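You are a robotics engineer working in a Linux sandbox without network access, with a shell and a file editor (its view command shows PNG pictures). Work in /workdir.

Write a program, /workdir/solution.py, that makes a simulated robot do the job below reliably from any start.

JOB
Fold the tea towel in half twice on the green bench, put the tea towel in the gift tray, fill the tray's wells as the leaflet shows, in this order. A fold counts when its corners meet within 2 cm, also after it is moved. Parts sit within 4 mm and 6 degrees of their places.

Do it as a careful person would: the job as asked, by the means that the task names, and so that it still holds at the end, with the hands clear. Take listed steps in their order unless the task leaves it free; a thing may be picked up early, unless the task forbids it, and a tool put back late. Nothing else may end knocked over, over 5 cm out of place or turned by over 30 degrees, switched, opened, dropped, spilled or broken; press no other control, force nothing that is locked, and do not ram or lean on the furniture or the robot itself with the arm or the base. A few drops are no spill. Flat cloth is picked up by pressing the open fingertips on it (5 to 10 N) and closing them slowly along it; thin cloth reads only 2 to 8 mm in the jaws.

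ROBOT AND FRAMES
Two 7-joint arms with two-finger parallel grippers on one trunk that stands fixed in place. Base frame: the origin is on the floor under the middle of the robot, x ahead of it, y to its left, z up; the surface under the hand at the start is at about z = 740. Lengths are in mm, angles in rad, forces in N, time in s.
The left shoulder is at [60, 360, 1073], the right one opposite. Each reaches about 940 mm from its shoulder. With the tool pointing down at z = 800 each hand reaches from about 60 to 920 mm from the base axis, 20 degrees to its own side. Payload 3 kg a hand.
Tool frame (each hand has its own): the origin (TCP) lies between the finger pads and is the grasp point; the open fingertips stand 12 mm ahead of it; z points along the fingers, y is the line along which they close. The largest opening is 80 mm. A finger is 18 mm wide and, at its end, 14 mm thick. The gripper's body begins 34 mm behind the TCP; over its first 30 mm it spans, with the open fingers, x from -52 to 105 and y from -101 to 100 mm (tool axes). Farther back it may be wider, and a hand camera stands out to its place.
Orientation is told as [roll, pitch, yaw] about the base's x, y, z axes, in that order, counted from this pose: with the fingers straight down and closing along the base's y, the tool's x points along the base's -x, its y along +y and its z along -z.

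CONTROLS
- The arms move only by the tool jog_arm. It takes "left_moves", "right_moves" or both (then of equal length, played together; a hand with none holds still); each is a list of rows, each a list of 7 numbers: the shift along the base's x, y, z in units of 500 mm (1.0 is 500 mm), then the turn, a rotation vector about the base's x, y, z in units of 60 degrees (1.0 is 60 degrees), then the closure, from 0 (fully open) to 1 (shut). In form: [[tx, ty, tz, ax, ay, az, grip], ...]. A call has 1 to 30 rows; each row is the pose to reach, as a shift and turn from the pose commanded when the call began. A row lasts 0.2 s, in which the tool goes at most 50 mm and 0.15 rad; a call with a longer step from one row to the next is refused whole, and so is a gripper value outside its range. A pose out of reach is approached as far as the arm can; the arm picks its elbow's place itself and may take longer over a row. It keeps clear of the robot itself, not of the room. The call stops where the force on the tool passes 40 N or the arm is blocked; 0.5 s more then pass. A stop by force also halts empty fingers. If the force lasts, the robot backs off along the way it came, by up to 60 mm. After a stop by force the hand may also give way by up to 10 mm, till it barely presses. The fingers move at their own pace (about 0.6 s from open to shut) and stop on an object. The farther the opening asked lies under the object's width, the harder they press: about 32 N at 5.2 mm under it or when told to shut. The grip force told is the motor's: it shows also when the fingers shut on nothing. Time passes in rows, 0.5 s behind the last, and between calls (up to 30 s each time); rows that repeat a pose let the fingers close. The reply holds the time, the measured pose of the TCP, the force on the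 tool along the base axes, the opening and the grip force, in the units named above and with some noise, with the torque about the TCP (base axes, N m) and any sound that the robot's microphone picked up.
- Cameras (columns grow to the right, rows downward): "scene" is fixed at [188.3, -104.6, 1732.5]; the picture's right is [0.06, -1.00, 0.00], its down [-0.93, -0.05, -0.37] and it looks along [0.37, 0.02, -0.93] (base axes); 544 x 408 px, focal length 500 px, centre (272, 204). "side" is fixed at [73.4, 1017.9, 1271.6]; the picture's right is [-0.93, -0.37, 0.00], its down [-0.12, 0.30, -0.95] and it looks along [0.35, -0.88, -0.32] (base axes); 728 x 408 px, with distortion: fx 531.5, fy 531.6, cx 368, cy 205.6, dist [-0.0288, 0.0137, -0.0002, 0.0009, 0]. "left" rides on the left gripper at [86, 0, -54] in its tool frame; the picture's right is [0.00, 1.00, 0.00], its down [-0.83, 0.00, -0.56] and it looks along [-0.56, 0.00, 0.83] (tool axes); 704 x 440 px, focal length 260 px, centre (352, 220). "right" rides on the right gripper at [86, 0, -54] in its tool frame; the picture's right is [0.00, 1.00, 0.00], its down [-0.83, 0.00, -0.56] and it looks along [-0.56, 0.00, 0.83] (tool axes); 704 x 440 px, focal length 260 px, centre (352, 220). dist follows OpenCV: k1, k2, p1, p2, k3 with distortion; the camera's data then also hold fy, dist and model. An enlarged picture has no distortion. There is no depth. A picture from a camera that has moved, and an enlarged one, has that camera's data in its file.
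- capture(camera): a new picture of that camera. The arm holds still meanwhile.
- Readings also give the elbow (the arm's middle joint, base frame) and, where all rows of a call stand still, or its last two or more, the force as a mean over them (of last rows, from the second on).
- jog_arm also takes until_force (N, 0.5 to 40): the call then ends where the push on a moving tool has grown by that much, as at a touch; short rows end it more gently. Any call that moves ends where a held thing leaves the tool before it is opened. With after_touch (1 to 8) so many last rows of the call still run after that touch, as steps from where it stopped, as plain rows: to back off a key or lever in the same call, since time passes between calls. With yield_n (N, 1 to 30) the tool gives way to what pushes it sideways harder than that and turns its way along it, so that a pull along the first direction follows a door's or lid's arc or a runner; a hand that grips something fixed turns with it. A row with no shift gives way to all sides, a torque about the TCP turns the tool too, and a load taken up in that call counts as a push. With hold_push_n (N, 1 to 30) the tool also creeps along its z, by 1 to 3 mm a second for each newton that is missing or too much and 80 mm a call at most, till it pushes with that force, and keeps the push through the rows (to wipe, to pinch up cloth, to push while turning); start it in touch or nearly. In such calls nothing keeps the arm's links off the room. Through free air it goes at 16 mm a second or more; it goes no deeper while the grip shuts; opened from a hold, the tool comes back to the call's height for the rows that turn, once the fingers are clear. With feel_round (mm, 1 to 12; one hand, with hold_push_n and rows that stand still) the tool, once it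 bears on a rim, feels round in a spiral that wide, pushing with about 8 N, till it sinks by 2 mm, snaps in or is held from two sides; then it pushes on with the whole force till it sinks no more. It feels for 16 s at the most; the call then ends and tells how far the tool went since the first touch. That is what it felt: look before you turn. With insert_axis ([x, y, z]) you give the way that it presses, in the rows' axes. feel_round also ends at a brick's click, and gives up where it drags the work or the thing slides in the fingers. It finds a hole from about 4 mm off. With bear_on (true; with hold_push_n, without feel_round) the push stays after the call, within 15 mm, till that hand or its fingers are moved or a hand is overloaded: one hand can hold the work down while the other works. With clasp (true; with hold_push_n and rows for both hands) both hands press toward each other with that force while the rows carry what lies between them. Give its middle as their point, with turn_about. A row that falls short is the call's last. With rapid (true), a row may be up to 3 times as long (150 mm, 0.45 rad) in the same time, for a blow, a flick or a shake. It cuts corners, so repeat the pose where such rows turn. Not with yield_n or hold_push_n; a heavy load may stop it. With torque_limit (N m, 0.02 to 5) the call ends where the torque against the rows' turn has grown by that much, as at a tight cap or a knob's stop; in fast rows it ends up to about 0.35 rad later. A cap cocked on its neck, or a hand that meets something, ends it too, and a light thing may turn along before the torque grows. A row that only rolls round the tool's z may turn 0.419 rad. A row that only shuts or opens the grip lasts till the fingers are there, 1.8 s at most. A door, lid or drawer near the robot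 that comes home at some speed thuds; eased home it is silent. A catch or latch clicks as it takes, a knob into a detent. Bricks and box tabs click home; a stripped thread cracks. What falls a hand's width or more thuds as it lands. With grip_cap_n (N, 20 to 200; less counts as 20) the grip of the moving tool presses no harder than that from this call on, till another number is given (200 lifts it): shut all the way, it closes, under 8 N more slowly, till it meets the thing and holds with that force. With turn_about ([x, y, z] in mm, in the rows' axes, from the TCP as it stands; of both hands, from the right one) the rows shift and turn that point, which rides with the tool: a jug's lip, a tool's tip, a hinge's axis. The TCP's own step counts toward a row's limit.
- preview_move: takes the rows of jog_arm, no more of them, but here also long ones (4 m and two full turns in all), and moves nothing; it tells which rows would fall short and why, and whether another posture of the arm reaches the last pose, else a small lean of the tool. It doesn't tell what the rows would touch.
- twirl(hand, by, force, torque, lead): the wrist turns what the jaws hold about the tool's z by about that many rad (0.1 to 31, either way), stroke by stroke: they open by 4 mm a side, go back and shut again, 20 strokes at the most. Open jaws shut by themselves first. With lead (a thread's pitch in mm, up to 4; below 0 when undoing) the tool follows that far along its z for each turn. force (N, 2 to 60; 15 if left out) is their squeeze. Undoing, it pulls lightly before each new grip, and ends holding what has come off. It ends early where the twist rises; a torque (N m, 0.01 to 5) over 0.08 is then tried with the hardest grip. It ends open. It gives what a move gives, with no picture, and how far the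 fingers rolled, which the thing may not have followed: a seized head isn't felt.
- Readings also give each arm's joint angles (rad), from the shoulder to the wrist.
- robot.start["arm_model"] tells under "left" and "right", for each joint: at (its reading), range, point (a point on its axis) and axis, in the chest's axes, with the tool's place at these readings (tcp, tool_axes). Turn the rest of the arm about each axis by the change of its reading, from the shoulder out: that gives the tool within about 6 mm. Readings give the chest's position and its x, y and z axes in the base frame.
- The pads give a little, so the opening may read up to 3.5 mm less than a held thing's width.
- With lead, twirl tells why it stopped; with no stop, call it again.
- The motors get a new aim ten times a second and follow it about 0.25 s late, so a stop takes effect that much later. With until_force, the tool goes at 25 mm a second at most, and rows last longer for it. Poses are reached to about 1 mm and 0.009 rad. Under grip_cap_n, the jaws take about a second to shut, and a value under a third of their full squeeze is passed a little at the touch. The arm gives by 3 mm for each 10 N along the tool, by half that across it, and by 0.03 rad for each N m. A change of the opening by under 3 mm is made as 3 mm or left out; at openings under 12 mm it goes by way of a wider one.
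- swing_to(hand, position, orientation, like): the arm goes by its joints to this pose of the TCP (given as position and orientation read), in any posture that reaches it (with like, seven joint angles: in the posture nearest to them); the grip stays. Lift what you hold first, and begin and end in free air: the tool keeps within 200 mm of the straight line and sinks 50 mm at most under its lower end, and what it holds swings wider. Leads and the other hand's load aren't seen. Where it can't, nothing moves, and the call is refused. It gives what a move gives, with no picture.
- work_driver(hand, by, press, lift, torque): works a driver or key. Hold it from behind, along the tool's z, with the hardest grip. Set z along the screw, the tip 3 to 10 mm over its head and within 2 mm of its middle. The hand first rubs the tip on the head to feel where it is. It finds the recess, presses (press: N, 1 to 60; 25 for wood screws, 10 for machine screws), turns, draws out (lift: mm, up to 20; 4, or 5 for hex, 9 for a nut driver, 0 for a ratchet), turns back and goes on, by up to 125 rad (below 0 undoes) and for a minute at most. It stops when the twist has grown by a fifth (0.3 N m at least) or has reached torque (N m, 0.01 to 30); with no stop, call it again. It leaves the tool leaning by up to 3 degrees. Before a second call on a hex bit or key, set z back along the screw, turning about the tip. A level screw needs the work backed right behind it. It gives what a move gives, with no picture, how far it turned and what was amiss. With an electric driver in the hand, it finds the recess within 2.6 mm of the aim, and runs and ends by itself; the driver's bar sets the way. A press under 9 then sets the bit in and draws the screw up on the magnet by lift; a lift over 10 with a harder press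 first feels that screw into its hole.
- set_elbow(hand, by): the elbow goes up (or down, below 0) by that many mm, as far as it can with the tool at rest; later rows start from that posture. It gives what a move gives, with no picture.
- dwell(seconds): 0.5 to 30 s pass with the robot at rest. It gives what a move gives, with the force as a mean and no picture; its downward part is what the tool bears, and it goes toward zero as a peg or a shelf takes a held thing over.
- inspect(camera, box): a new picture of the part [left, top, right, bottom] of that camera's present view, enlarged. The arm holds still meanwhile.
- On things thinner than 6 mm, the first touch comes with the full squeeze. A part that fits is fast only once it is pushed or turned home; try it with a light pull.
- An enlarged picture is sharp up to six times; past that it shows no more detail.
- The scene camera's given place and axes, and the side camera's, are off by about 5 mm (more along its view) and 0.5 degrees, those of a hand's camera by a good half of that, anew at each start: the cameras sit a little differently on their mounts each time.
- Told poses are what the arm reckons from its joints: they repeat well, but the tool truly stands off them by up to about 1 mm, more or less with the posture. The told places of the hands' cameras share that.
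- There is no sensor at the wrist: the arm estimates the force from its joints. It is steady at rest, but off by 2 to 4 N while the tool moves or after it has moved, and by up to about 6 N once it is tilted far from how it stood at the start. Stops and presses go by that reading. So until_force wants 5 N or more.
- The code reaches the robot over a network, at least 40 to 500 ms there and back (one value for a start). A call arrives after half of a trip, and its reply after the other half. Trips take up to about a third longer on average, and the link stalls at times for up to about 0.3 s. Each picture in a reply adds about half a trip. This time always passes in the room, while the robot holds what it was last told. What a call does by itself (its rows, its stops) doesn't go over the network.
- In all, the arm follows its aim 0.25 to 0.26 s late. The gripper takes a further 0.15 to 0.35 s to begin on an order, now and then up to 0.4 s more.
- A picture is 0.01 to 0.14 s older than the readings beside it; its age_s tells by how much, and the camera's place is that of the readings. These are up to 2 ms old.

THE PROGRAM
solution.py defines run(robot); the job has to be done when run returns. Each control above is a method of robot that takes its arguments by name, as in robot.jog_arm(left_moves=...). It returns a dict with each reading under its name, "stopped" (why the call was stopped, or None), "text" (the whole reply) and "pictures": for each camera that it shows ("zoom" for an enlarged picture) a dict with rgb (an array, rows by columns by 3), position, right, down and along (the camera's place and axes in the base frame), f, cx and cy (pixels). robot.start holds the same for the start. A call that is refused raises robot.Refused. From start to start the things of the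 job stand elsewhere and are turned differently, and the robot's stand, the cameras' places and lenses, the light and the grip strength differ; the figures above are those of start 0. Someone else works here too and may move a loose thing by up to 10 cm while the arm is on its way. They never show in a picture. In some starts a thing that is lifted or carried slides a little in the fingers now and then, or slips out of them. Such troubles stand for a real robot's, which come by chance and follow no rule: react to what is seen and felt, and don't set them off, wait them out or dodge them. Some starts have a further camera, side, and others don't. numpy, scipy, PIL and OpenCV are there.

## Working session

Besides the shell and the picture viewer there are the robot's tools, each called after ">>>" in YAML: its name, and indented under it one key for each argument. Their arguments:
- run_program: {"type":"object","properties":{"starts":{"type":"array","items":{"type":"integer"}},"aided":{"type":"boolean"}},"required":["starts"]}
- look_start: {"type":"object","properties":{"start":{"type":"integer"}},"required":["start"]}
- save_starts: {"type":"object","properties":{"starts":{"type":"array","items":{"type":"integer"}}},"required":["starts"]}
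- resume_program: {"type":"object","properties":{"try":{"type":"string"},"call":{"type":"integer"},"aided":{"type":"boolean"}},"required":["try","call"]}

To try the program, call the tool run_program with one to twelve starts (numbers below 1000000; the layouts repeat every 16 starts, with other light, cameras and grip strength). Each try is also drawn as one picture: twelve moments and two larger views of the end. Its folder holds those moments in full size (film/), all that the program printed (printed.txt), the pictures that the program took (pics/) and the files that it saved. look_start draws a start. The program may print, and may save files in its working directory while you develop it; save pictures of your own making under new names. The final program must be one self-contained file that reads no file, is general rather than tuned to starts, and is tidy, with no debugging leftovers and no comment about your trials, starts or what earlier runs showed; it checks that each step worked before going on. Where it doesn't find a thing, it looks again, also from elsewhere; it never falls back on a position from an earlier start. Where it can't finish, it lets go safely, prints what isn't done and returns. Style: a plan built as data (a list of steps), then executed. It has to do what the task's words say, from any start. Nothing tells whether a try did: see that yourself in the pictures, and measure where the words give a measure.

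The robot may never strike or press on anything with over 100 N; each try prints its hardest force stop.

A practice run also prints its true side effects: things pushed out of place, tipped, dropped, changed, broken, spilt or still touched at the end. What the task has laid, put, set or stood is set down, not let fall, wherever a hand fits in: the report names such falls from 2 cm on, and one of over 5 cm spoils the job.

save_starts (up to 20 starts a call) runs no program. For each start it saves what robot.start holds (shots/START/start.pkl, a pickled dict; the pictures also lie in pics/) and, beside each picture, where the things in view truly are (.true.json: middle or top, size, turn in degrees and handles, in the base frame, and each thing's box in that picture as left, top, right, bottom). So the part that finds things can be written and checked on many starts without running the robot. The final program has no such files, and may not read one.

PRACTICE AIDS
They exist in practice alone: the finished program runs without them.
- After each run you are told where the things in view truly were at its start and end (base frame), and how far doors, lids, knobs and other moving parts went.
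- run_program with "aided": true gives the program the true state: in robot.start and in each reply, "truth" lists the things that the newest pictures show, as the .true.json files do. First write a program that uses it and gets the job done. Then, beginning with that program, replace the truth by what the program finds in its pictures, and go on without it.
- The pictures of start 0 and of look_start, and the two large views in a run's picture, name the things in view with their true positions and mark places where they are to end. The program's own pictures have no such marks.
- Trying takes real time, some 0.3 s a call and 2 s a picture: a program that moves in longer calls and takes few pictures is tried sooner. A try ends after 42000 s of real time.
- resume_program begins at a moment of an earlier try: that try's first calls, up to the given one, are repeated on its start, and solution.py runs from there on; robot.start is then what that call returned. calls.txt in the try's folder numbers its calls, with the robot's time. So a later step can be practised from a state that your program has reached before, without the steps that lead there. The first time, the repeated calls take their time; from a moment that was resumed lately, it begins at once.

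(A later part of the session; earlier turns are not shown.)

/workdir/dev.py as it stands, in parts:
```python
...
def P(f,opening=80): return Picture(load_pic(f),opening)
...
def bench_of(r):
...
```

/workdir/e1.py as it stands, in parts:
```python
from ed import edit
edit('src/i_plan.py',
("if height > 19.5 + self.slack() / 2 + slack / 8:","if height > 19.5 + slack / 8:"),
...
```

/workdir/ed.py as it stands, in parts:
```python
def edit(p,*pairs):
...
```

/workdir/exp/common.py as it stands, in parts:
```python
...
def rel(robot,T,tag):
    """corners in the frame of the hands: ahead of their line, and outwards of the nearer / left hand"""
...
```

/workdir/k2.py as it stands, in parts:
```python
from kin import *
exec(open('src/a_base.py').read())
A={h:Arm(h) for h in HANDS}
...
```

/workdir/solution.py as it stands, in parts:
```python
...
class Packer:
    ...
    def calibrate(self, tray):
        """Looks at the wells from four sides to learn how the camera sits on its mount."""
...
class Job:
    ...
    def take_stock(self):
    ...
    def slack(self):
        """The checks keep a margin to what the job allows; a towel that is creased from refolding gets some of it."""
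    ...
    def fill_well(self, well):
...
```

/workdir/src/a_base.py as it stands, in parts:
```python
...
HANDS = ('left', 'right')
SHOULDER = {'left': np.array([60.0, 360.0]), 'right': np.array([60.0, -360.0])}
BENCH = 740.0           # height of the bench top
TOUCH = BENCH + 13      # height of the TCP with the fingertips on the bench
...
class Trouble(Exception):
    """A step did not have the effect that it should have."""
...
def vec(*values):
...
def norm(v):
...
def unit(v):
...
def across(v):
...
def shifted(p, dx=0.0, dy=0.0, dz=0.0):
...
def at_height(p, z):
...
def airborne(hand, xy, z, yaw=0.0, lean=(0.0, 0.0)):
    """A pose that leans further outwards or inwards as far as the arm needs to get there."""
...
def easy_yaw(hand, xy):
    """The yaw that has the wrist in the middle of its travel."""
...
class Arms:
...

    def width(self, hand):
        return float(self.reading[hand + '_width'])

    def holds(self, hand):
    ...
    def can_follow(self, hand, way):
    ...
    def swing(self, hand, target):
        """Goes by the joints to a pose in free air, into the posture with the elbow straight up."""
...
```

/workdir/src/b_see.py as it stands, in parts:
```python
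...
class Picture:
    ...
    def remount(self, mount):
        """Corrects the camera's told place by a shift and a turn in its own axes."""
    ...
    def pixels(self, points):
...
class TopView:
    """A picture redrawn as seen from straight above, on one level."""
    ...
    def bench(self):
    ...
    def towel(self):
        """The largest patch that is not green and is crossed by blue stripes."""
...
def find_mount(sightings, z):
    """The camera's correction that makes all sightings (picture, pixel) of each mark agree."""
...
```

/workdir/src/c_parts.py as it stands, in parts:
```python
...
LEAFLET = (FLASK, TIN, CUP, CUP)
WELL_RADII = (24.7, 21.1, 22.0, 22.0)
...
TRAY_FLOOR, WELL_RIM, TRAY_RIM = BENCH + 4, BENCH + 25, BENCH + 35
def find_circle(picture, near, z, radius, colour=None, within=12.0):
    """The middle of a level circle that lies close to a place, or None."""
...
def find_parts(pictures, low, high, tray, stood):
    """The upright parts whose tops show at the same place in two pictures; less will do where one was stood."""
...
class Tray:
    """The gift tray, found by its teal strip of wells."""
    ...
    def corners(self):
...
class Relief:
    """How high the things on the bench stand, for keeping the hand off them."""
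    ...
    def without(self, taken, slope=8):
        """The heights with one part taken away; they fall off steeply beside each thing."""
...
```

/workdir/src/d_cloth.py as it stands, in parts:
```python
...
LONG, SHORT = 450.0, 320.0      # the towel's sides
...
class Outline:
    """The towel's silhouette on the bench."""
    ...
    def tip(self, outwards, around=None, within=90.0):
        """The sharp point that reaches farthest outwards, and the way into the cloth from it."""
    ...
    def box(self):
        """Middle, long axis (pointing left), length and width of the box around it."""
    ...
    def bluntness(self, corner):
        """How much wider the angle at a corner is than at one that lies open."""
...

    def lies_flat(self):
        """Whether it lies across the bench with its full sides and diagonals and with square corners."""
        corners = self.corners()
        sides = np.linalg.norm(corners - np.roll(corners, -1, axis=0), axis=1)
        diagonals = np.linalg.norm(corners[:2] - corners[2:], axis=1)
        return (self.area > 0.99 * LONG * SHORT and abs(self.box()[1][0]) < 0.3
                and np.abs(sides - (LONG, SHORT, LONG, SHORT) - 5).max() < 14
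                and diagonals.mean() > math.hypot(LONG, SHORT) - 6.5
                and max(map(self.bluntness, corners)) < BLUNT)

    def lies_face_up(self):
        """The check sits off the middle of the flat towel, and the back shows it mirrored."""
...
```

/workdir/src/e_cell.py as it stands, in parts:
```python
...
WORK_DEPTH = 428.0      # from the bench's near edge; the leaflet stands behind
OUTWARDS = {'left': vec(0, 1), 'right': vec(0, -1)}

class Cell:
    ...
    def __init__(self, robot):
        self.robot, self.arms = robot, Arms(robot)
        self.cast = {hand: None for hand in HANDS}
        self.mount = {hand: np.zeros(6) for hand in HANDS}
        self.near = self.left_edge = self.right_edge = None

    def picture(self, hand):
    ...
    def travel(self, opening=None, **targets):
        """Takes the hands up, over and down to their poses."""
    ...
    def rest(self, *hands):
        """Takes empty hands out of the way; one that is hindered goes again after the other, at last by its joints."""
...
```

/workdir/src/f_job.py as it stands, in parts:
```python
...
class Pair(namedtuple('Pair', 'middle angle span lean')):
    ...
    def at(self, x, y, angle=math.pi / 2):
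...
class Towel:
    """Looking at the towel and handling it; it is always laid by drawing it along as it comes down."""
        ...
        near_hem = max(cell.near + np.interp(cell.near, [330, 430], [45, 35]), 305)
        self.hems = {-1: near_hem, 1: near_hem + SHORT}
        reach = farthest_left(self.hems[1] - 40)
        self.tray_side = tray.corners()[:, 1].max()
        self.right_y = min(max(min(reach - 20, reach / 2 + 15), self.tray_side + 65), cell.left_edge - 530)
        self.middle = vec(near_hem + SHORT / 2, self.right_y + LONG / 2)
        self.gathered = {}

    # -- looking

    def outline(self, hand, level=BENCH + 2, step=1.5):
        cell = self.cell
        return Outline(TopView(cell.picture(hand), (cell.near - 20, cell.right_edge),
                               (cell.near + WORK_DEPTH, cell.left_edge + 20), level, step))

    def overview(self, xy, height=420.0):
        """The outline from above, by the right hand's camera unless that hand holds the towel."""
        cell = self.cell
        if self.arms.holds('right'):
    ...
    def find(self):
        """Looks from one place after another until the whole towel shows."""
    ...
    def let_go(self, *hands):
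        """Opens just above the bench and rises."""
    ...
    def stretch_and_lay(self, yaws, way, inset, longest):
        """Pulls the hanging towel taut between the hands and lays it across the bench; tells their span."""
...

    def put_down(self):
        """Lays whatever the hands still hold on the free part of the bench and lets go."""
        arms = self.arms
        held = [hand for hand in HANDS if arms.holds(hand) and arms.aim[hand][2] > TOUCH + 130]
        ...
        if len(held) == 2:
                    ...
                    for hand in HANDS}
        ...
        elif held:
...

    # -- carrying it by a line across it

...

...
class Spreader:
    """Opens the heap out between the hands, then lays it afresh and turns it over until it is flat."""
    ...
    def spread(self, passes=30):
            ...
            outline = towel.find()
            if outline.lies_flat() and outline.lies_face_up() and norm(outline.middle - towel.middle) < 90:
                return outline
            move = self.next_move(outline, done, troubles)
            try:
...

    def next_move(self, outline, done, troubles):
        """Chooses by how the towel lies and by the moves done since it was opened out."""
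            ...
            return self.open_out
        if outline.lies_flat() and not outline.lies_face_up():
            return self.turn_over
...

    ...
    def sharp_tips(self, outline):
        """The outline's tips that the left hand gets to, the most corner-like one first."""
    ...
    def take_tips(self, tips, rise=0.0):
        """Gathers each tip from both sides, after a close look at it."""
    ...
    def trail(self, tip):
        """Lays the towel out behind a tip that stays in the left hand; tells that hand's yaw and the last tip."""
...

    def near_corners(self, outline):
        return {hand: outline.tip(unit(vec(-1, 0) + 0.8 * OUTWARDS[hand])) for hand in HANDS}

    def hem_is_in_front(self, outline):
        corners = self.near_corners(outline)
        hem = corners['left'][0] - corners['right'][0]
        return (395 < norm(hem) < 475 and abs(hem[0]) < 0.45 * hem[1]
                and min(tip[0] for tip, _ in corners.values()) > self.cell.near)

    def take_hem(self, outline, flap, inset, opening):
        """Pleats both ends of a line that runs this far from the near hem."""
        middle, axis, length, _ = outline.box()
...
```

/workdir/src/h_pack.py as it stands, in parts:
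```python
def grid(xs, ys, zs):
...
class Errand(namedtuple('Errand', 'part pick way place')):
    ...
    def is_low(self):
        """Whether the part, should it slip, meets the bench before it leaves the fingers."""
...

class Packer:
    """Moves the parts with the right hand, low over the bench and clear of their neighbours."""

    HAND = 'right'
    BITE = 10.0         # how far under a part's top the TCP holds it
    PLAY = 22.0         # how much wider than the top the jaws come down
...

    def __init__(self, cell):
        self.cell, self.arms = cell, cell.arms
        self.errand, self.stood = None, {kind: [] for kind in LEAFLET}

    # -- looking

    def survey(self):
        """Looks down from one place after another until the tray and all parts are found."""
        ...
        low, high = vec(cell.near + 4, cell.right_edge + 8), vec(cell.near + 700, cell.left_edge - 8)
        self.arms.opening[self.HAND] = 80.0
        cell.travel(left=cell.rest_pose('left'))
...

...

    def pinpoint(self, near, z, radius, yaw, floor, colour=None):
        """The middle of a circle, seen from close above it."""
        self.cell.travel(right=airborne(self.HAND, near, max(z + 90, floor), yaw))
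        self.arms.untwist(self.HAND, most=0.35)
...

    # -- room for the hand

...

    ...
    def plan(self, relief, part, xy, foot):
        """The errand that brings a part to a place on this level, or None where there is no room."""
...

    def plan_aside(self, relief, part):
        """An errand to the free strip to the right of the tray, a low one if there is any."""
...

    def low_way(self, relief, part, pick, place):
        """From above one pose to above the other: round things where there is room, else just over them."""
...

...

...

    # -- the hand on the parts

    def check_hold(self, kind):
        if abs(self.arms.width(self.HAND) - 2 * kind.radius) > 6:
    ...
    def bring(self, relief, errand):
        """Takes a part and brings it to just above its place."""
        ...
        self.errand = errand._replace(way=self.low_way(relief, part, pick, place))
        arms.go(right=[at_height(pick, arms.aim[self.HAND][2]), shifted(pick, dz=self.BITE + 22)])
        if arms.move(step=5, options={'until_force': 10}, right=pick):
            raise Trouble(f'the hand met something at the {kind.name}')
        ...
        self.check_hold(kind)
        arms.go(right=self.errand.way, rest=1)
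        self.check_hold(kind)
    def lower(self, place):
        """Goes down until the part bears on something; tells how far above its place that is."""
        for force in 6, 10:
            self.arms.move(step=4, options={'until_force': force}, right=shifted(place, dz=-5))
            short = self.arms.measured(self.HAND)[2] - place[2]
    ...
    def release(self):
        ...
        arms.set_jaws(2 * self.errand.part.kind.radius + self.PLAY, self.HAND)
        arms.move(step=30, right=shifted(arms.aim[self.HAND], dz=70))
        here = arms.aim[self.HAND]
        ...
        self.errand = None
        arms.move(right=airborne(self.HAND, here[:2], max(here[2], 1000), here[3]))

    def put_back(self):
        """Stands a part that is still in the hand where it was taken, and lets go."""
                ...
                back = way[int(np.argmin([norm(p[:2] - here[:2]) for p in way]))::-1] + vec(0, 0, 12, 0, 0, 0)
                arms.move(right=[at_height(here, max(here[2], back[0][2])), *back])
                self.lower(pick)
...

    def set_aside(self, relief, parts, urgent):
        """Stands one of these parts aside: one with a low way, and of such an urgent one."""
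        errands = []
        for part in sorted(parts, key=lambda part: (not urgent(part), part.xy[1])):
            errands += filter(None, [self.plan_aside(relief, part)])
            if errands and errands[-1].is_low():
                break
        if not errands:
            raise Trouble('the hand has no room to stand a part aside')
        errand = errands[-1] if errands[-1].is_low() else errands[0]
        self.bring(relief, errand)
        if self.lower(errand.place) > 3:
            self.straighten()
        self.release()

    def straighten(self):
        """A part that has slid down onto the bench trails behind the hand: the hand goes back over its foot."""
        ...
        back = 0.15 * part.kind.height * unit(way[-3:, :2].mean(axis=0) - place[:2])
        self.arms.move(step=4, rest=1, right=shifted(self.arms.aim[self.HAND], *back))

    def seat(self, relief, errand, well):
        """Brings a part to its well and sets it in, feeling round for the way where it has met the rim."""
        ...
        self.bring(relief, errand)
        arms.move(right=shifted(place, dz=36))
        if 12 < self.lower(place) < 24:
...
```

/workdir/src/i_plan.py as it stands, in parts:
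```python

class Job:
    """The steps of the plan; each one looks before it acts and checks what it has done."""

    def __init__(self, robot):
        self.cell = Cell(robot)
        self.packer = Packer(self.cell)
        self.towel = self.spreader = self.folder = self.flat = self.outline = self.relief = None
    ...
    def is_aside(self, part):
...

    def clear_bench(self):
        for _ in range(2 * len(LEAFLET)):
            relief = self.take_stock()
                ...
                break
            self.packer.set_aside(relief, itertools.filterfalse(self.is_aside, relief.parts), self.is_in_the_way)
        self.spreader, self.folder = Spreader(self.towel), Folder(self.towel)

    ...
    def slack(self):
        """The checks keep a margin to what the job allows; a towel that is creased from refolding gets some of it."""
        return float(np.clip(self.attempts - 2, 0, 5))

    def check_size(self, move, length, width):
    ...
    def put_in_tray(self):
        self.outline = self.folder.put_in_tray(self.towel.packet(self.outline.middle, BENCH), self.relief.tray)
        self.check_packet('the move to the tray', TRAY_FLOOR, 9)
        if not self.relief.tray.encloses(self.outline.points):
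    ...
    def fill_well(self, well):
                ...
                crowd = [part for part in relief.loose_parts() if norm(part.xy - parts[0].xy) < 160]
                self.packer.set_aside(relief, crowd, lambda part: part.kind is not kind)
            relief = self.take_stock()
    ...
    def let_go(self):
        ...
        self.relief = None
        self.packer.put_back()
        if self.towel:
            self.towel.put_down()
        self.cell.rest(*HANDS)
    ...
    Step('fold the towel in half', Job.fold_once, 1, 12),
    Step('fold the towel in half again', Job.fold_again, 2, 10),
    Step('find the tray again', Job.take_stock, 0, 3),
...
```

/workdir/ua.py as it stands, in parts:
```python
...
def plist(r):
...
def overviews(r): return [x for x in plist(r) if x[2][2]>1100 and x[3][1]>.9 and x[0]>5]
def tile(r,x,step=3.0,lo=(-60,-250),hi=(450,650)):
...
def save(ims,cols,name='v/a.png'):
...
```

```bash
cd /workdir; cat dev.py | head -50; sed -n 20,75p runs/167_start213/calls.txt | tr '\n' ';'; ls runs/167_start213/pics/*.png | xargs -n1 basename | tr '\n' ' '; nproc; grep -v 'does not come' runs/167_start219/printed.txt | cut -c1-150 | sort | uniq -c; cat runs/167_start208/printed.txt | cut -c1-150; cat runs/167_start215/printed.txt runs/167_start217/printed.txt runs/167_start211/printed.txt| cut -c1-150
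```

```text
import glob,re,os,sys,json
from common import load_pic, sheet, truth
import numpy as np, cv2
for f in sorted(glob.glob('/workdir/src/[a-y]_*.py')): exec(compile(open(f).read(),f,'exec'))
def pics(run,name=''):
    return [f for f in sorted(glob.glob(f'/workdir/runs/{run}/pics/*.png')) if name in os.path.basename(f)]
def P(f,opening=80): return Picture(load_pic(f),opening)
def rgb_top(p,v,z=742):
    at=(p.pixels(np.dstack([v.xy,np.full(v.xy.shape[:2],z)]))-0.5).clip(-9999,9999).astype(np.float32)
    return cv2.remap(np.ascontiguousarray(p.rgb),at,None,cv2.INTER_LINEAR)
def outline(im,m,c=(255,0,0)):
    im=np.ascontiguousarray(im); cs,_=cv2.findContours(m.astype(np.uint8),cv2.RETR_LIST,cv2.CHAIN_APPROX_NONE); cv2.drawContours(im,cs,-1,c,1); return im
def mark(im,v,xy,c=(255,255,0),r=3):
    i=(np.asarray(xy)[:2]-v.low)/v.step; cv2.circle(im,(int(round(i[1])),int(round(i[0]))),int(r),c,1)
def up(im,text=''):
    im=np.ascontiguousarray(im[::-1,::-1]); cv2.putText(im,text,(3,14),0,0.45,(255,255,0)); return im
def tr(s,name): return [t for t in truth(s%16) if t['name']==name]
def pic_at(r,c):
    L=[l.split() for l in open(f'/workdir/runs/{r}/log.txt') if l[0].isdigit()]
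    caps=[int(l[0]) for l in L if l[1] in('capture','inspect')]
    return pics(r)[caps.index(int(c))-len(caps)]
def bench_of(r):
    t=tr(int(r.split('start')[1]),'green bench')[0]['top']; return t[0]-365,t[1]
def dpics(s,run='028'):
    return [f for f in sorted(glob.glob(f'/workdir/data/{run}_start{s}/pics/*.png')) if not os.path.basename(f).startswith('000')]
DS=[1,2,3,5,7,8,10,11,12,14]
def caps(r,pat,a=0,b=1e9): return [int(l.split()[0]) for l in open(f'/workdir/runs/{r}/log.txt') if l[0].isdigit() and 'capture' in l and pat in l and a<=int(l.split()[0])<=b]
def surveys(r):
    c=caps(r,'take_stock>survey'); return np.split(c,np.nonzero(np.diff(c)>4)[0]+1)
20 36.3 s capture;21 40.9 s jog_arm;22 41.1 s capture;23 44.7 s jog_arm;24 44.9 s capture;25 46.8 s jog_arm;26 51.9 s jog_arm;27 56.0 s jog_arm;28 56.3 s capture;29 58.9 s jog_arm;30 59.2 s capture;31 62.2 s jog_arm;32 62.5 s capture;33 65.2 s jog_arm;34 65.4 s capture;35 68.1 s jog_arm;36 68.3 s capture;37 71.3 s swing_to;38 77.2 s jog_arm;39 79.3 s jog_arm;40 79.5 s capture;41 81.2 s jog_arm;42 83.3 s jog_arm;43 85.2 s jog_arm;44 91.1 s jog_arm;45 92.5 s jog_arm;46 93.8 s jog_arm;47 95.2 s jog_arm;48 96.1 s jog_arm;49 97.8 s jog_arm;50 103.4 s jog_arm;51 105.3 s jog_arm;52 105.5 s capture;53 108.2 s jog_arm;54 108.5 s capture;55 111.5 s jog_arm;56 111.7 s capture;57 114.4 s jog_arm;58 114.7 s capture;59 117.3 s jog_arm;60 117.5 s capture;61 126.7 s jog_arm;62 126.9 s capture;63 128.5 s jog_arm;64 130.7 s jog_arm;65 132.6 s jog_arm;66 139.3 s jog_arm;67 140.8 s jog_arm;68 142.1 s jog_arm;69 143.4 s jog_arm;70 144.9 s jog_arm;71 146.7 s jog_arm;72 152.6 s jog_arm;73 152.8 s capture;74 155.5 s jog_arm;75 155.8 s capture;000_left.png 000_right.png 000_scene.png 000_side.png 002_left.png 003_right.png 009_right.png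 011_right.png 014_right.png 017_right.png 019_right.png 023_right.png 026_right.png 028_right.png 031_right.png 036_right.png 039_right.png 041_right.png 044_right.png 046_right.png 052_right.png 068_right.png 070_right.png 073_right.png 075_right.png 077_right.png 081_right.png 094_right.png 097_right.png 099_right.png 101_right.png 104_right.png 109_right.png 126_right.png 129_right.png 131_right.png 133_right.png 135_right.png 140_right.png 155_right.png 158_right.png 160_right.png 162_right.png 164_right.png 174_right.png 176_right.png 178_right.png 180_right.png 182_right.png 190_right.png 193_right.png 195_right.png 197_right.png 199_right.png 207_right.png 209_right.png 211_right.png 214_right.png 216_right.png 224_right.png 226_right.png 228_right.png 230_right.png 232_right.png 2
      2 Could not fold the towel in half again: after the second fold the corners do not meet.
      1 Not done: spread the towel; fold the towel in half; fold the towel in half again; find the tray again; put the towel in the tray; stand the pocket fla
      1 While spreading the towel: the left hand stayed 48 mm short: stopped in row 11 (right hand): the held thing left the tool; the commanded pose is now t
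Could not stand the parts clear of the folding place: the copper cup is not between the fingers.
While spreading the towel: the towel does not lie as expected.
While spreading the towel: the towel does not lie as expected.
While spreading the towel: the towel does not lie as expected.
While spreading the towel: no corner of the towel is where it should lie.
Could not put the towel in the tray: after the move to the tray the corners do not meet.
Could not fold the towel in half again: the fingers have not got both layers of the side.
Could not fold the towel in half again: the fingers have not got both layers of the side.
Could not fold the towel in half again: after the second fold the corners do not meet.
Could not fold the towel in half again: after the second fold the corners do not meet.
Could not fold the towel in half again: after the second fold the towel measures 236 by 207 mm.
Could not fold the towel in half again: after the second fold the corners do not meet.
Could not fold the towel in half again: after the second fold a corner stands 20 mm high.
The job is done.
Could not fold the towel in half again: the fingers have not got both layers of the side.
Could not fold the towel in half again: the fingers have not got both layers of the side.
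While spreading the towel: the towel has slipped out of the left hand.
While spreading the towel: no corner of the towel is where it should lie.
While spreading the towel: no corner of the towel is where it should lie.
While spreading the towel: no corner of the towel is where it should lie.
Could not stand the tea tin in well 2: the right hand stayed 213 mm short: out of reach.
The job is done.
Could not fold the towel in half again: the fingers have not got both layers of the side.
Could not put the towel in the tray: after the move to the tray the corners do not meet.
The job is done.
Could not fold the towel in half again: the fingers have not got both layers of the side.
The job is done.
```

```bash
cd /workdir; cat > u2.py <<'E'
from ua import *
def calib(r):
    near,by=bench_of(r); L=plist(r); pics=[P(x[4]) for x in L[2:7]]
    tray=Tray(pics,vec(near+4,by-632),vec(near+700,by+632)); sight=[[] for _ in range(4)]
    for x in L[7:11]:
        p=P(x[4])
        for m,w,rad in zip(sight,tray.wells,WELL_RADII):
            s=find_circle(p,w,WELL_RIM,rad,within=20)
            if s is not None: m.append((p,p.pixels([*s,WELL_RIM])))
    return find_mount([m for m in sight if m],WELL_RIM)
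def outl(r,x,mt):
    near,by=bench_of(r); p=P(x[4]); p.remount(mt)
    return Outline(TopView(p,(near-20,by-300),(near+428,by+660),742,1.5))
if __name__=='__main__':
    r='167_start219'; mt=calib(r); L=overviews(r); ims=[]
    for x in L[:62]:
        try: o=outl(r,x,mt)
        except Trouble: continue
        c=o.corners(); s=np.linalg.norm(c-np.roll(c,-1,axis=0),axis=1); d=np.linalg.norm(c[:2]-c[2:],axis=1)
        a=o.area/LONG/SHORT
        if a>.93:
            print(x[0],round(a,3),(s-(450,320,450,320)).round(),(d-552.2).round(),np.round([o.bluntness(k) for k in c],2),o.lies_flat(),o.lies_face_up())
        ims.append(tile(r,x,3.0,(-30,-130),(420,520)))
    save(ims[14:62],8)
E
time python u2.py
```

```text
532 1.041 [-1.  1. -2.  4.] [ 2. -1.] [-0.18 -0.18 -0.08 -0.16] True True
901 0.944 [-17. -51. -24. -22.] [-56. -21.] [ 0.18 -0.12 -0.06 -0.17] False False
920 1.03 [  0.   1. -11.  -4.] [-7. -3.] [-0.09 -0.26  0.38 -0.07] False False
930 1.033 [ 1.  0. -3. -2.] [-2. -1.] [-0.19 -0.22  0.3  -0.08] False False
972 1.043 [ 1.  2. -2.  2.] [ 5. -4.] [-0.31 -0.1  -0.31  0.05] True True
1203 0.995 [  0. -34.   8.   6.] [  2. -12.] [-0.2  -0.15 -0.63 -0.34] False True
1221 0.991 [  4. -32.   9.   7.] [  7. -12.] [-0.35 -0.21 -0.57 -0.31] False True
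1253 1.022 [  5. -16.   5.   5.] [ 6. -4.] [-0.31  0.   -0.55  0.01] False False
1271 0.994 [  0. -21.   4.   4.] [-2. -4.] [-0.31 -0.07 -0.47 -0.05] False False
1302 1.018 [  1. -20.   8.   8.] [ 3. -2.] [-0.17 -0.19 -0.45 -0.33] False True
1321 1.008 [  3. -20.   8.   5.] [ 7. -7.] [-0.21 -0.21 -0.53 -0.28] False True
1351 1.025 [  6. -15.   8.   6.] [ 7. -0.] [-0.23 -0.16 -0.54 -0.14] False False
1370 1.0 [  1. -18.   6.   5.] [ 0. -2.] [-0.27 -0.1  -0.48 -0.19] False False
real	0m12.076s
user	0m12.530s
sys	0m0.895s
```

View /workdir/v/a.png

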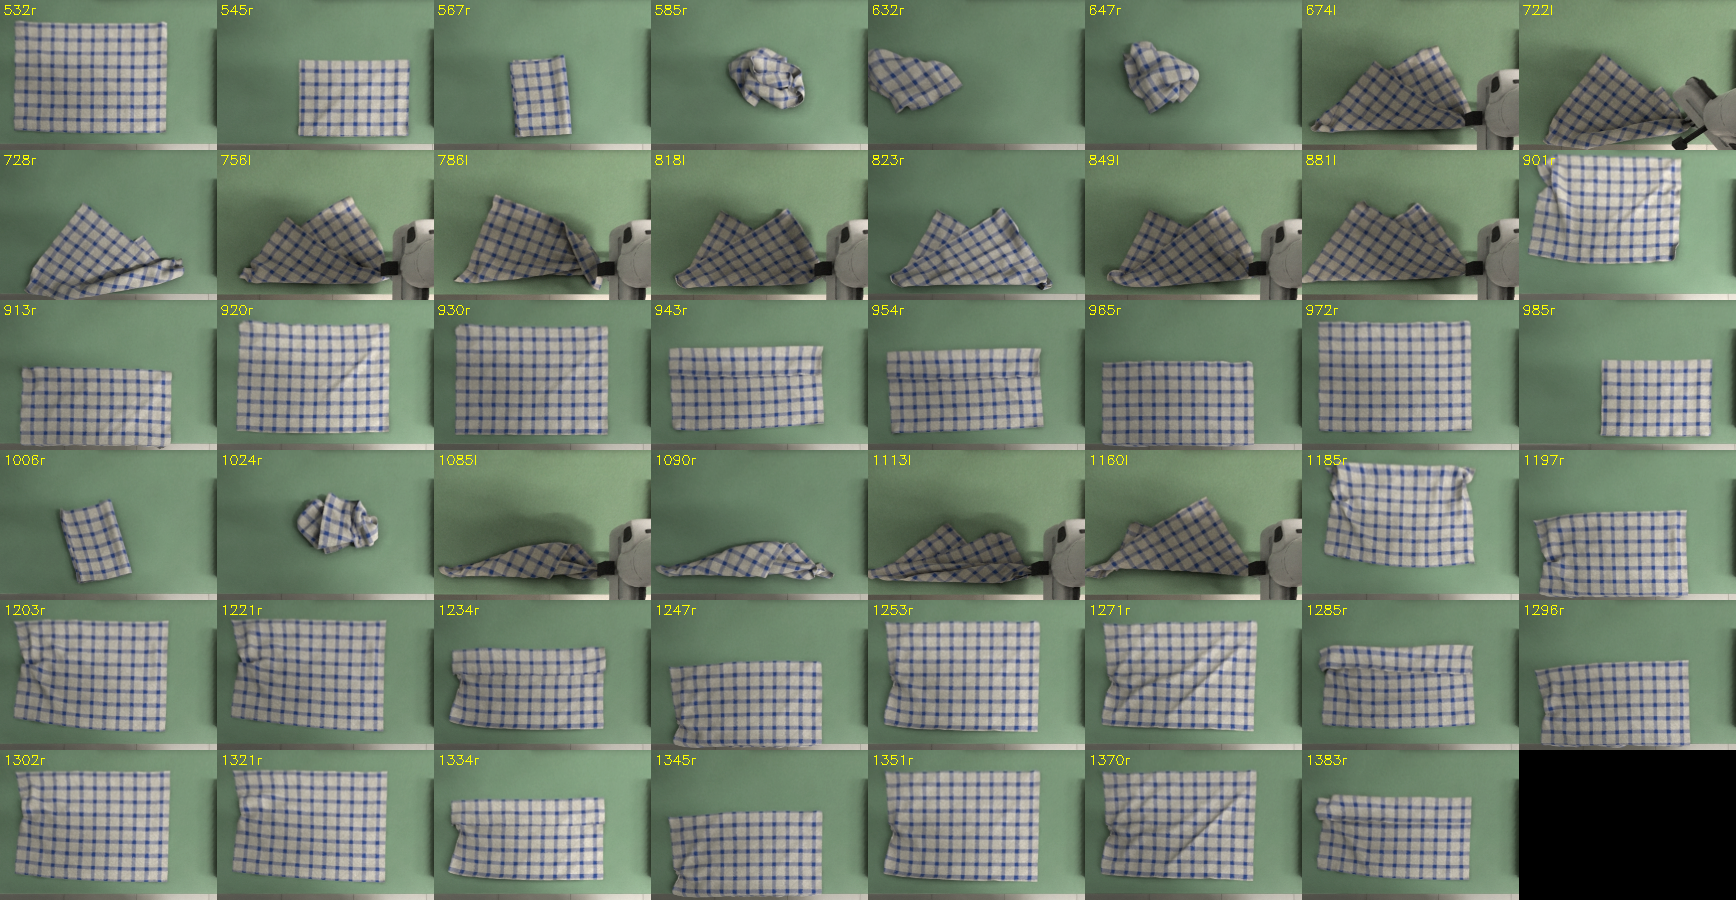

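```bash
cd /workdir; cat > e2.py <<'E'
from ed import edit
import re
edit('src/a_base.py',
("""    def width(self, hand):
""","""    def time(self):
        return float(self.reading['time'])

    def width(self, hand):
"""))
edit('src/e_cell.py',
("""OUTWARDS = {""","""PATIENCE = 2700.0       # seconds after which the towel is not spread any further
OUTWARDS = {"""))
edit('src/d_cloth.py',
("def lies_flat(self):","def lies_flat(self, slack):"),
("- 5).max() < 14\n","- 5).max() < 14 + slack\n"))
s=open('src/f_job.py').read()
a=s.index('    def put_down(self):'); b=s.index('    # -- carrying it by a line across it')
s=s[:a]+'''    def hangs_from(self, hand):
        """Whether the towel would drop, or slide off the bench, if this hand let go."""
        x, _, z = self.arms.aim[hand][:3]
        return self.arms.holds(hand) and z > TOUCH + (30 if x < self.cell.near + 150 else 130)

    def put_down(self):
        """Lays whatever the hands still hold on the free part of the bench and lets go."""
        arms, held = self.arms, list(filter(self.hangs_from, HANDS))
        if len(held) == 2:
            middle = (arms.aim['left'][:2] + arms.aim['right'][:2]) / 2
            shift = (self.middle[0], max(middle[1], self.right_y + 130)) - middle
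            ways = {hand: [airborne(hand, here[:2] + shift, z, here[3]) for z in (max(here[2], 1000), TOUCH + 22)]
                    for hand, here in arms.aim.items()}
            arms.move(step=30, **ways)
            held = sorted(filter(self.hangs_from, HANDS), key=lambda hand: arms.can_follow(hand, ways[hand]))[-1:]
        for hand in held:
            self.put_down_by(hand)
        high = [hand for hand in HANDS if arms.holds(hand) and arms.aim[hand][2] > TOUCH + 45]
        if high:
            arms.move(step=30, **{hand: airborne(hand, arms.aim[hand][:2], TOUCH + 40, arms.aim[hand][3])
                                  for hand in high})
        self.let_go(*HANDS)

    def put_down_by(self, hand):
        """Lays the towel down with one hand, which goes by its joints where it is hindered."""
        arms, other = self.arms, HANDS[hand == 'left']
        self.let_go(other)
        self.cell.rest(other)
        here = arms.aim[hand]
        start, end = (airborne(hand, self.middle + aside * OUTWARDS[hand], TOUCH + high, here[3])
                      for aside, high in ((-60, 420), (160, 20)))
        arms.move(step=30, **{hand: [airborne(hand, here[:2], start[2], here[3]), start, end]})
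        if self.hangs_from(hand):
            start[3] = end[3] = easy_yaw(hand, self.middle)
            arms.swing(hand, start)
            arms.move(step=30, **{hand: [start, end]})

'''+s[b:]
open('src/f_job.py','w').write(s)
edit('src/f_job.py',
("""        return Outline(TopView(cell.picture(hand), (cell.near - 20, cell.right_edge),
                               (cell.near + WORK_DEPTH, cell.left_edge + 20), level, step))
""","""        outline = Outline(TopView(cell.picture(hand), (cell.near - 20, cell.right_edge),
                                  (cell.near + WORK_DEPTH, cell.left_edge + 20), level, step))
        if outline.middle[0] < cell.near:
            raise Trouble('the towel is not on the bench')
        return outline
"""),
("""            if outline.lies_flat() and outline.lies_face_up() and norm(outline.middle - towel.middle) < 90:
                return outline
""","""            if self.is_flat(outline, done) and outline.lies_face_up() and norm(outline.middle - towel.middle) < 90:
                return outline
            if self.arms.time() > PATIENCE:
                break
"""),
("""    def next_move(self""","""    def is_flat(self, outline, done):
        \"\"\"A pucker that outlasts many moves may leave a side a little short.\"\"\"
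        return outline.lies_flat(np.clip(2 * len(done) - 14, 0, 12))

    def next_move(self"""),
("if outline.lies_flat() and not outline","if self.is_flat(outline, done) and not outline"),
("""    def hem_is_in_front(self, outline):
        corners = self.near_corners(outline)
        hem = corners['left'][0] - corners['right'][0]
        return (395 < norm(hem) < 475 and abs(hem[0]) < 0.45 * hem[1]
                and min(tip[0] for tip, _ in corners.values()) > self.cell.near)
""","""    def hem_is_in_front(self, outline):
        \"\"\"Whether the near edge is a long, straight one with little cloth hidden under it.\"\"\"
        left, right = (outline.tip(unit(vec(-1, 0) + 0.8 * OUTWARDS[hand]))[0] for hand in HANDS)
        hem = left - right
        bulge = ((outline.points - right) @ across(unit(hem))).max()
        return (395 < norm(hem) < 475 and abs(hem[0]) < 0.45 * hem[1] and min(left[0], right[0]) > self.cell.near
                and bulge < 50 and outline.area > 0.66 * LONG * SHORT)
"""),
("""    def near_corners(self, outline):
        return {hand: outline.tip(unit(vec(-1, 0) + 0.8 * OUTWARDS[hand])) for hand in HANDS}

""",""))

s=open('src/h_pack.py').read()
def cut(start,end):
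    global s
    a=s.index(start); b=s.index(end,a) if end else len(s); t=s[a:b]; s=s[:a]+s[b:]; return t
survey=cut('    def survey(self)','    def pinpoint(')
aside=cut('    def plan_aside(','    def low_way(')
cut('    def set_aside(','    def straighten(')
seat=cut('    def seat(',None)
pin=cut('    def pinpoint(','    # -- room for the hand')
s=s.replace('    # -- looking\n\n','').replace('    # -- the hand on the parts\n\n','    # -- the hand on the parts\n\n'+pin)
s=s.replace('''class Packer:
    """Moves the parts with the right hand, low''','''class Carrier:
    """Moves the parts with one hand, low''').replace("    HAND = 'right'\n",'')
s=s.replace('''    def __init__(self, cell):
        self.cell, self.arms = cell, cell.arms
        self.errand, self.stood = None, {kind: [] for kind in LEAFLET}
''','''    def __init__(self, cell, hand):
        self.cell, self.arms, self.hand, self.errand = cell, cell.arms, hand, None

    def go(self, way, **how):
        self.arms.go(**{self.hand: way}, **how)

    def move(self, way, **how):
        return self.arms.move(**{self.hand: way}, **how)
''')
for o,n in [
("self.cell.travel(right=airborne(self.HAND, near, max(z + 90, floor), yaw))","self.cell.travel(**{self.HAND: airborne(self.HAND, near, max(z + 90, floor), yaw)})"),
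("arms.go(right=[at_height(pick","self.go([at_height(pick"),
("arms.move(step=5, options={'until_force': 10}, right=pick)","self.move(pick, step=5, options={'until_force': 10})"),
("arms.go(right=self.errand.way, rest=1)","self.go(self.errand.way, rest=1)"),
("self.arms.move(step=4, options={'until_force': force}, right=shifted(place, dz=-5))","self.move(shifted(place, dz=-5), step=4, options={'until_force': force})"),
("arms.move(step=30, right=shifted(arms.aim[self.HAND], dz=70))","self.move(shifted(arms.aim[self.HAND], dz=70), step=30)"),
("arms.move(right=airborne(self.HAND, here[:2], max(here[2], 1000), here[3]))","self.move(airborne(self.HAND, here[:2], max(here[2], 1000), here[3]))"),
("arms.move(right=[at_height(here","self.move([at_height(here"),
("self.arms.move(step=4, rest=1, right=shifted(self.arms.aim[self.HAND], *back))","self.move(shifted(self.arms.aim[self.HAND], *back), step=4, rest=1)"),
("    def low_way(",'''    def plan_to_any(self, relief, part, spots):
        """An errand to one of the first of these spots on the bench that are free, a low one if there is any."""
        room, errands = ndimage.distance_transform_edt(relief.without(part) < BENCH + 5) * relief.view.step, []
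        for xy in [xy for xy in spots if relief.view.at(room, xy) > 50][:5]:
            errands += filter(None, [self.plan(relief, part, xy, BENCH)])
            if errands and errands[-1].is_low():
                break
        return min(errands, key=lambda errand: errand.way[:, 2].max(), default=None)

    def low_way('''),
("    def straighten(",'''    def stand(self, relief, errand):
        """Stands a part elsewhere on the bench."""
        self.bring(relief, errand)
        if self.lower(errand.place) > 3:
            self.straighten()
        self.release()

    def straighten('''),
]:
    assert s.count(o)==1,o; s=s.replace(o,n)
assert 'right=' not in s
s+='''
class Fetcher(Carrier):
    """The left hand, which passes on parts that the right one cannot get to."""

    def __init__(self, cell):
        super().__init__(cell, 'left')

    def bring_nearer(self, relief, parts):
        """Stands one of these parts where both hands reach it; tells whether there was room for that."""
        spots = grid(self.cell.near + np.arange(60, 480, 30), np.arange(-150, 151, 30), [0])[:, :2]
        for part in sorted(parts, key=lambda part: -norm(part.xy - SHOULDER['right'])):
            nearer = [xy for xy in spots if norm(xy - SHOULDER['right']) < norm(part.xy - SHOULDER['right']) - 50]
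            nearer.sort(key=lambda xy: norm(xy - part.xy) + 3 * max(740, *(norm(xy - at) for at in SHOULDER.values())))
            errand = self.plan_to_any(relief, part, nearer)
            if errand:
                self.cell.rest('right')
                self.stand(relief, errand)
                self.cell.rest(self.hand)
                return True
        return False


class Packer(Carrier):
    """The right hand, which finds the parts, stands them aside and sets them into the wells."""

    def __init__(self, cell):
        super().__init__(cell, 'right')

'''+survey+'''    def set_aside(self, relief, parts, urgent):
        """Stands one of these parts to the right of the tray: one with a low way, and of such an urgent one."""
        spots = grid(self.cell.near + np.arange(60, 480, 30), self.cell.right_edge + vec(75, 150), [0])[:, :2]
        spots, errands = [xy for xy in spots if 330 < norm(xy - SHOULDER[self.hand]) < 750], []
        for part in sorted(parts, key=lambda part: (not urgent(part), part.xy[1])):
            errands += filter(None, [self.plan_to_any(relief, part, spots)])
            if errands and errands[-1].is_low():
                break
        if errands:
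            self.stand(relief, errands[-1] if errands[-1].is_low() else errands[0])
        return bool(errands)

'''+seat.replace("arms.move(right=shifted(place, dz=36))","self.move(shifted(place, dz=36))")
s=s.replace('self.HAND','self.hand').replace('self.stood','self.cell.stood').replace('tray, self.cell.stood))','tray, cell.stood))')
open('src/h_pack.py','w').write(s)
edit('src/e_cell.py',("""        self.near = self.left_edge""","""        self.stood = {kind: [] for kind in LEAFLET}     # where parts have been set down
        self.near = self.left_edge"""))
edit('src/i_plan.py',
("self.packer = Packer(self.cell)","self.packer, self.fetcher = Packer(self.cell), Fetcher(self.cell)"),
("""            self.packer.set_aside(relief, itertools.filterfalse(self.is_aside, relief.parts), self.is_in_the_way)
""","""            self.make_room([part for part in relief.parts if not self.is_aside(part)], self.is_in_the_way)
"""),
("""    def clear_bench(self):
""","""    def make_room(self, parts, urgent):
        if not (self.packer.set_aside(self.relief, parts, urgent) or self.fetcher.bring_nearer(self.relief, parts)):
            raise Trouble('the hands have no room to stand a part aside')

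    def clear_bench(self):
"""),
("self.packer.set_aside(relief, crowd, lambda","self.make_room(crowd, lambda"),
("""        self.packer.put_back()
""","""        self.packer.put_back()
        self.fetcher.put_back()
"""),
('''        """The checks keep a margin to what the job allows; a towel that is creased from refolding gets some of it."""
        return float(np.clip(self.attempts - 2, 0, 5))
''','''        """The checks keep a margin to what the job allows: a refolded towel gets some of it, the last attempt all."""
        if self.attempts >= FOLDINGS or self.cell.arms.time() > PATIENCE - 450:
            return MARGIN
        return float(np.clip(self.attempts - 2, 0, 5))
'''),
("TRAY_FLOOR, 9)","TRAY_FLOOR, MARGIN)"),
("Job.fold_again, 2, 10)","Job.fold_again, 2, FOLDINGS)"),
("""

class Job:""","""

FOLDINGS = 10           # how often the towel is folded afresh at the most
MARGIN = 9.0            # by which the checks on a fold are at first stricter than need be


class Job:"""))
E
python e2.py && grep -n "near_corners\|HAND\b" src/*.py | head; cat mk.sh; sed -n 1,200p src/z*.py 2>/dev/null | head -5; ls exp | tail -20; cat > u3.py <<'E'
from u2 import *
import types,time
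r='167_start213'; near,by=bench_of(r); L=plist(r); pics=[P(x[4]) for x in L[-5:]]
low,high=vec(near+4,by-632),vec(near+700,by+632)
tray=Tray(pics,low,high); rel=Relief(pics,low,high,tray,find_parts(pics,low,high,tray,{k:[] for k in LEAFLET}))
print([(p.kind.name,p.xy.round()) for p in rel.parts])
cell=types.SimpleNamespace(arms=None,near=near,right_edge=by-640,rest=lambda h:None)
f=Fetcher(cell); f.stand=lambda rel,e:print(e.pick.round(2),e.place.round(2),e.is_low(),e.way[:,2].max())
t=time.time(); print(f.bring_nearer(rel,[p for p in rel.parts if p.xy[1]>-400]),time.time()-t)
r='167_start210'; x=[x for x in plist(r) if x[0]==475][0]; o=outl(r,x,np.zeros(6)); print(o.area/LONG/SHORT,o.box())
sp=Spreader.__new__(Spreader); 
def info(o):
    left, right = (o.tip(unit(vec(-1, 0) + 0.8 * OUTWARDS[hand]))[0] for hand in HANDS); hem=left-right
    return round(o.area/LONG/SHORT,2),hem.round(),round(((o.points - right) @ across(unit(hem))).max())
print(info(o))
for r in '167_start219','167_start215','167_start211','167_start217':
  out=[]
  for x in overviews(r)[:45]:
    if x[1]!='r': continue
    try: o=outl(r,x,np.zeros(6))
    except Trouble: continue
    if .58<o.area/LONG/SHORT<.98: i=info(o); out.append(f'{i[0]}/{i[2]}') if 395<norm(i[1])<475 else 0
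  print(r,*out)
E
time python u3.py
```

```text
#!/bin/bash
cd /workdir; cat src/[a-y]_*.py exp/dbg.py exp/common.py exp/zig.py exp/$1.py > solution.py; python -m pyflakes solution.py 2>/dev/null || python -m py_compile solution.py; date
x7.py
y1.py
y2.py
y3.py
y4.py
y5.py
y6.py
y7.py
y8.py
y9.py
z1.py
z2.py
z3.py
z4.py
z5.py
z6.py
z7.py
z8.py
z9.py
zig.py
[('pocket flask', array([ 442., -564.])), ('tea tin', array([842., 100.])), ('copper cup', array([ 562., -562.])), ('copper cup', array([ 650., -564.]))]
[ 8.420e+02  1.000e+02  7.987e+02 -1.000e-02  4.000e-01 -0.000e+00] [7.100e+02 0.000e+00 7.987e+02 1.000e-02 4.000e-01 0.000e+00] True 805.7
True 0.34041666984558105
0.6334375 (array([674.09802246, 169.89447021]), array([-0.02541552,  0.99967697]), 404.526123046875, 306.5492858886719)
(0.63, array([148., 370.]), 49)
167_start219 0.63/12 0.82/32 0.95/21 0.73/10 0.77/9 0.77/5 0.8/19
167_start215 0.88/12 0.83/19 0.93/17 0.76/9 0.76/6
167_start211 0.93/22 0.79/5 0.79/29 0.74/7 0.73/8 0.76/16 0.98/4 0.89/18 0.79/4
167_start217 0.94/17 0.97/26 0.78/10 0.93/25 0.82/21 0.79/20 0.79/11 0.78/7 0.83/21
real	0m15.876s
user	0m15.428s
sys	0m0.652s
```

```bash
cd /workdir; sed -i 's/and bulge < 50 and/and bulge < 40 and/' src/f_job.py; cat src/[a-y]_*.py > solution.py; cat >> solution.py <<'E'


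def run(robot):
    job = Job(robot); job.cell.survey(); rel = job.take_stock()
    job.towel = t = Towel(job.cell, rel.tray); sp = Spreader(t); arms = job.cell.arms
    try:
        if job.cell.near > 400:
            job.packer.set_aside = lambda *a: False
            job.make_room(rel.parts, lambda p: True); print([p.xy.round() for p in rel.parts], job.cell.stood.values())
            del job.packer.set_aside
            job.make_room(job.take_stock().parts, lambda p: True)
        elif job.cell.near > 360:
            job.packer.calibrate(rel.tray); job.relief = None; job.fill_well(2); print(job.slack())
        else:
            yaws, tip = sp.trail(sp.sharp_tips(t.find())[0]); yaws.update(sp.take_tips({'right': tip}))
            full = t.path_over_edge; t.path_over_edge = lambda h, e: full(h, e)[:4]
            t.stretch_and_lay(yaws, 1, (-10, 40), 400)
            print([arms.aim[h].round() for h in HANDS], [t.hangs_from(h) for h in HANDS])
            k = int(arms.time() * 10) % 3; print('variant', k)
            if k < 2: t.put_down_by(HANDS[k])
    except Trouble as e: print('T', e)
    job.let_go(); o = t.find(); print(o.middle.round(), t.middle, sp.is_flat(o, []), sp.hem_is_in_front(o))
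    raise RuntimeError('end of test')
E
python -m py_compile solution.py
```

```text
(no output)
```

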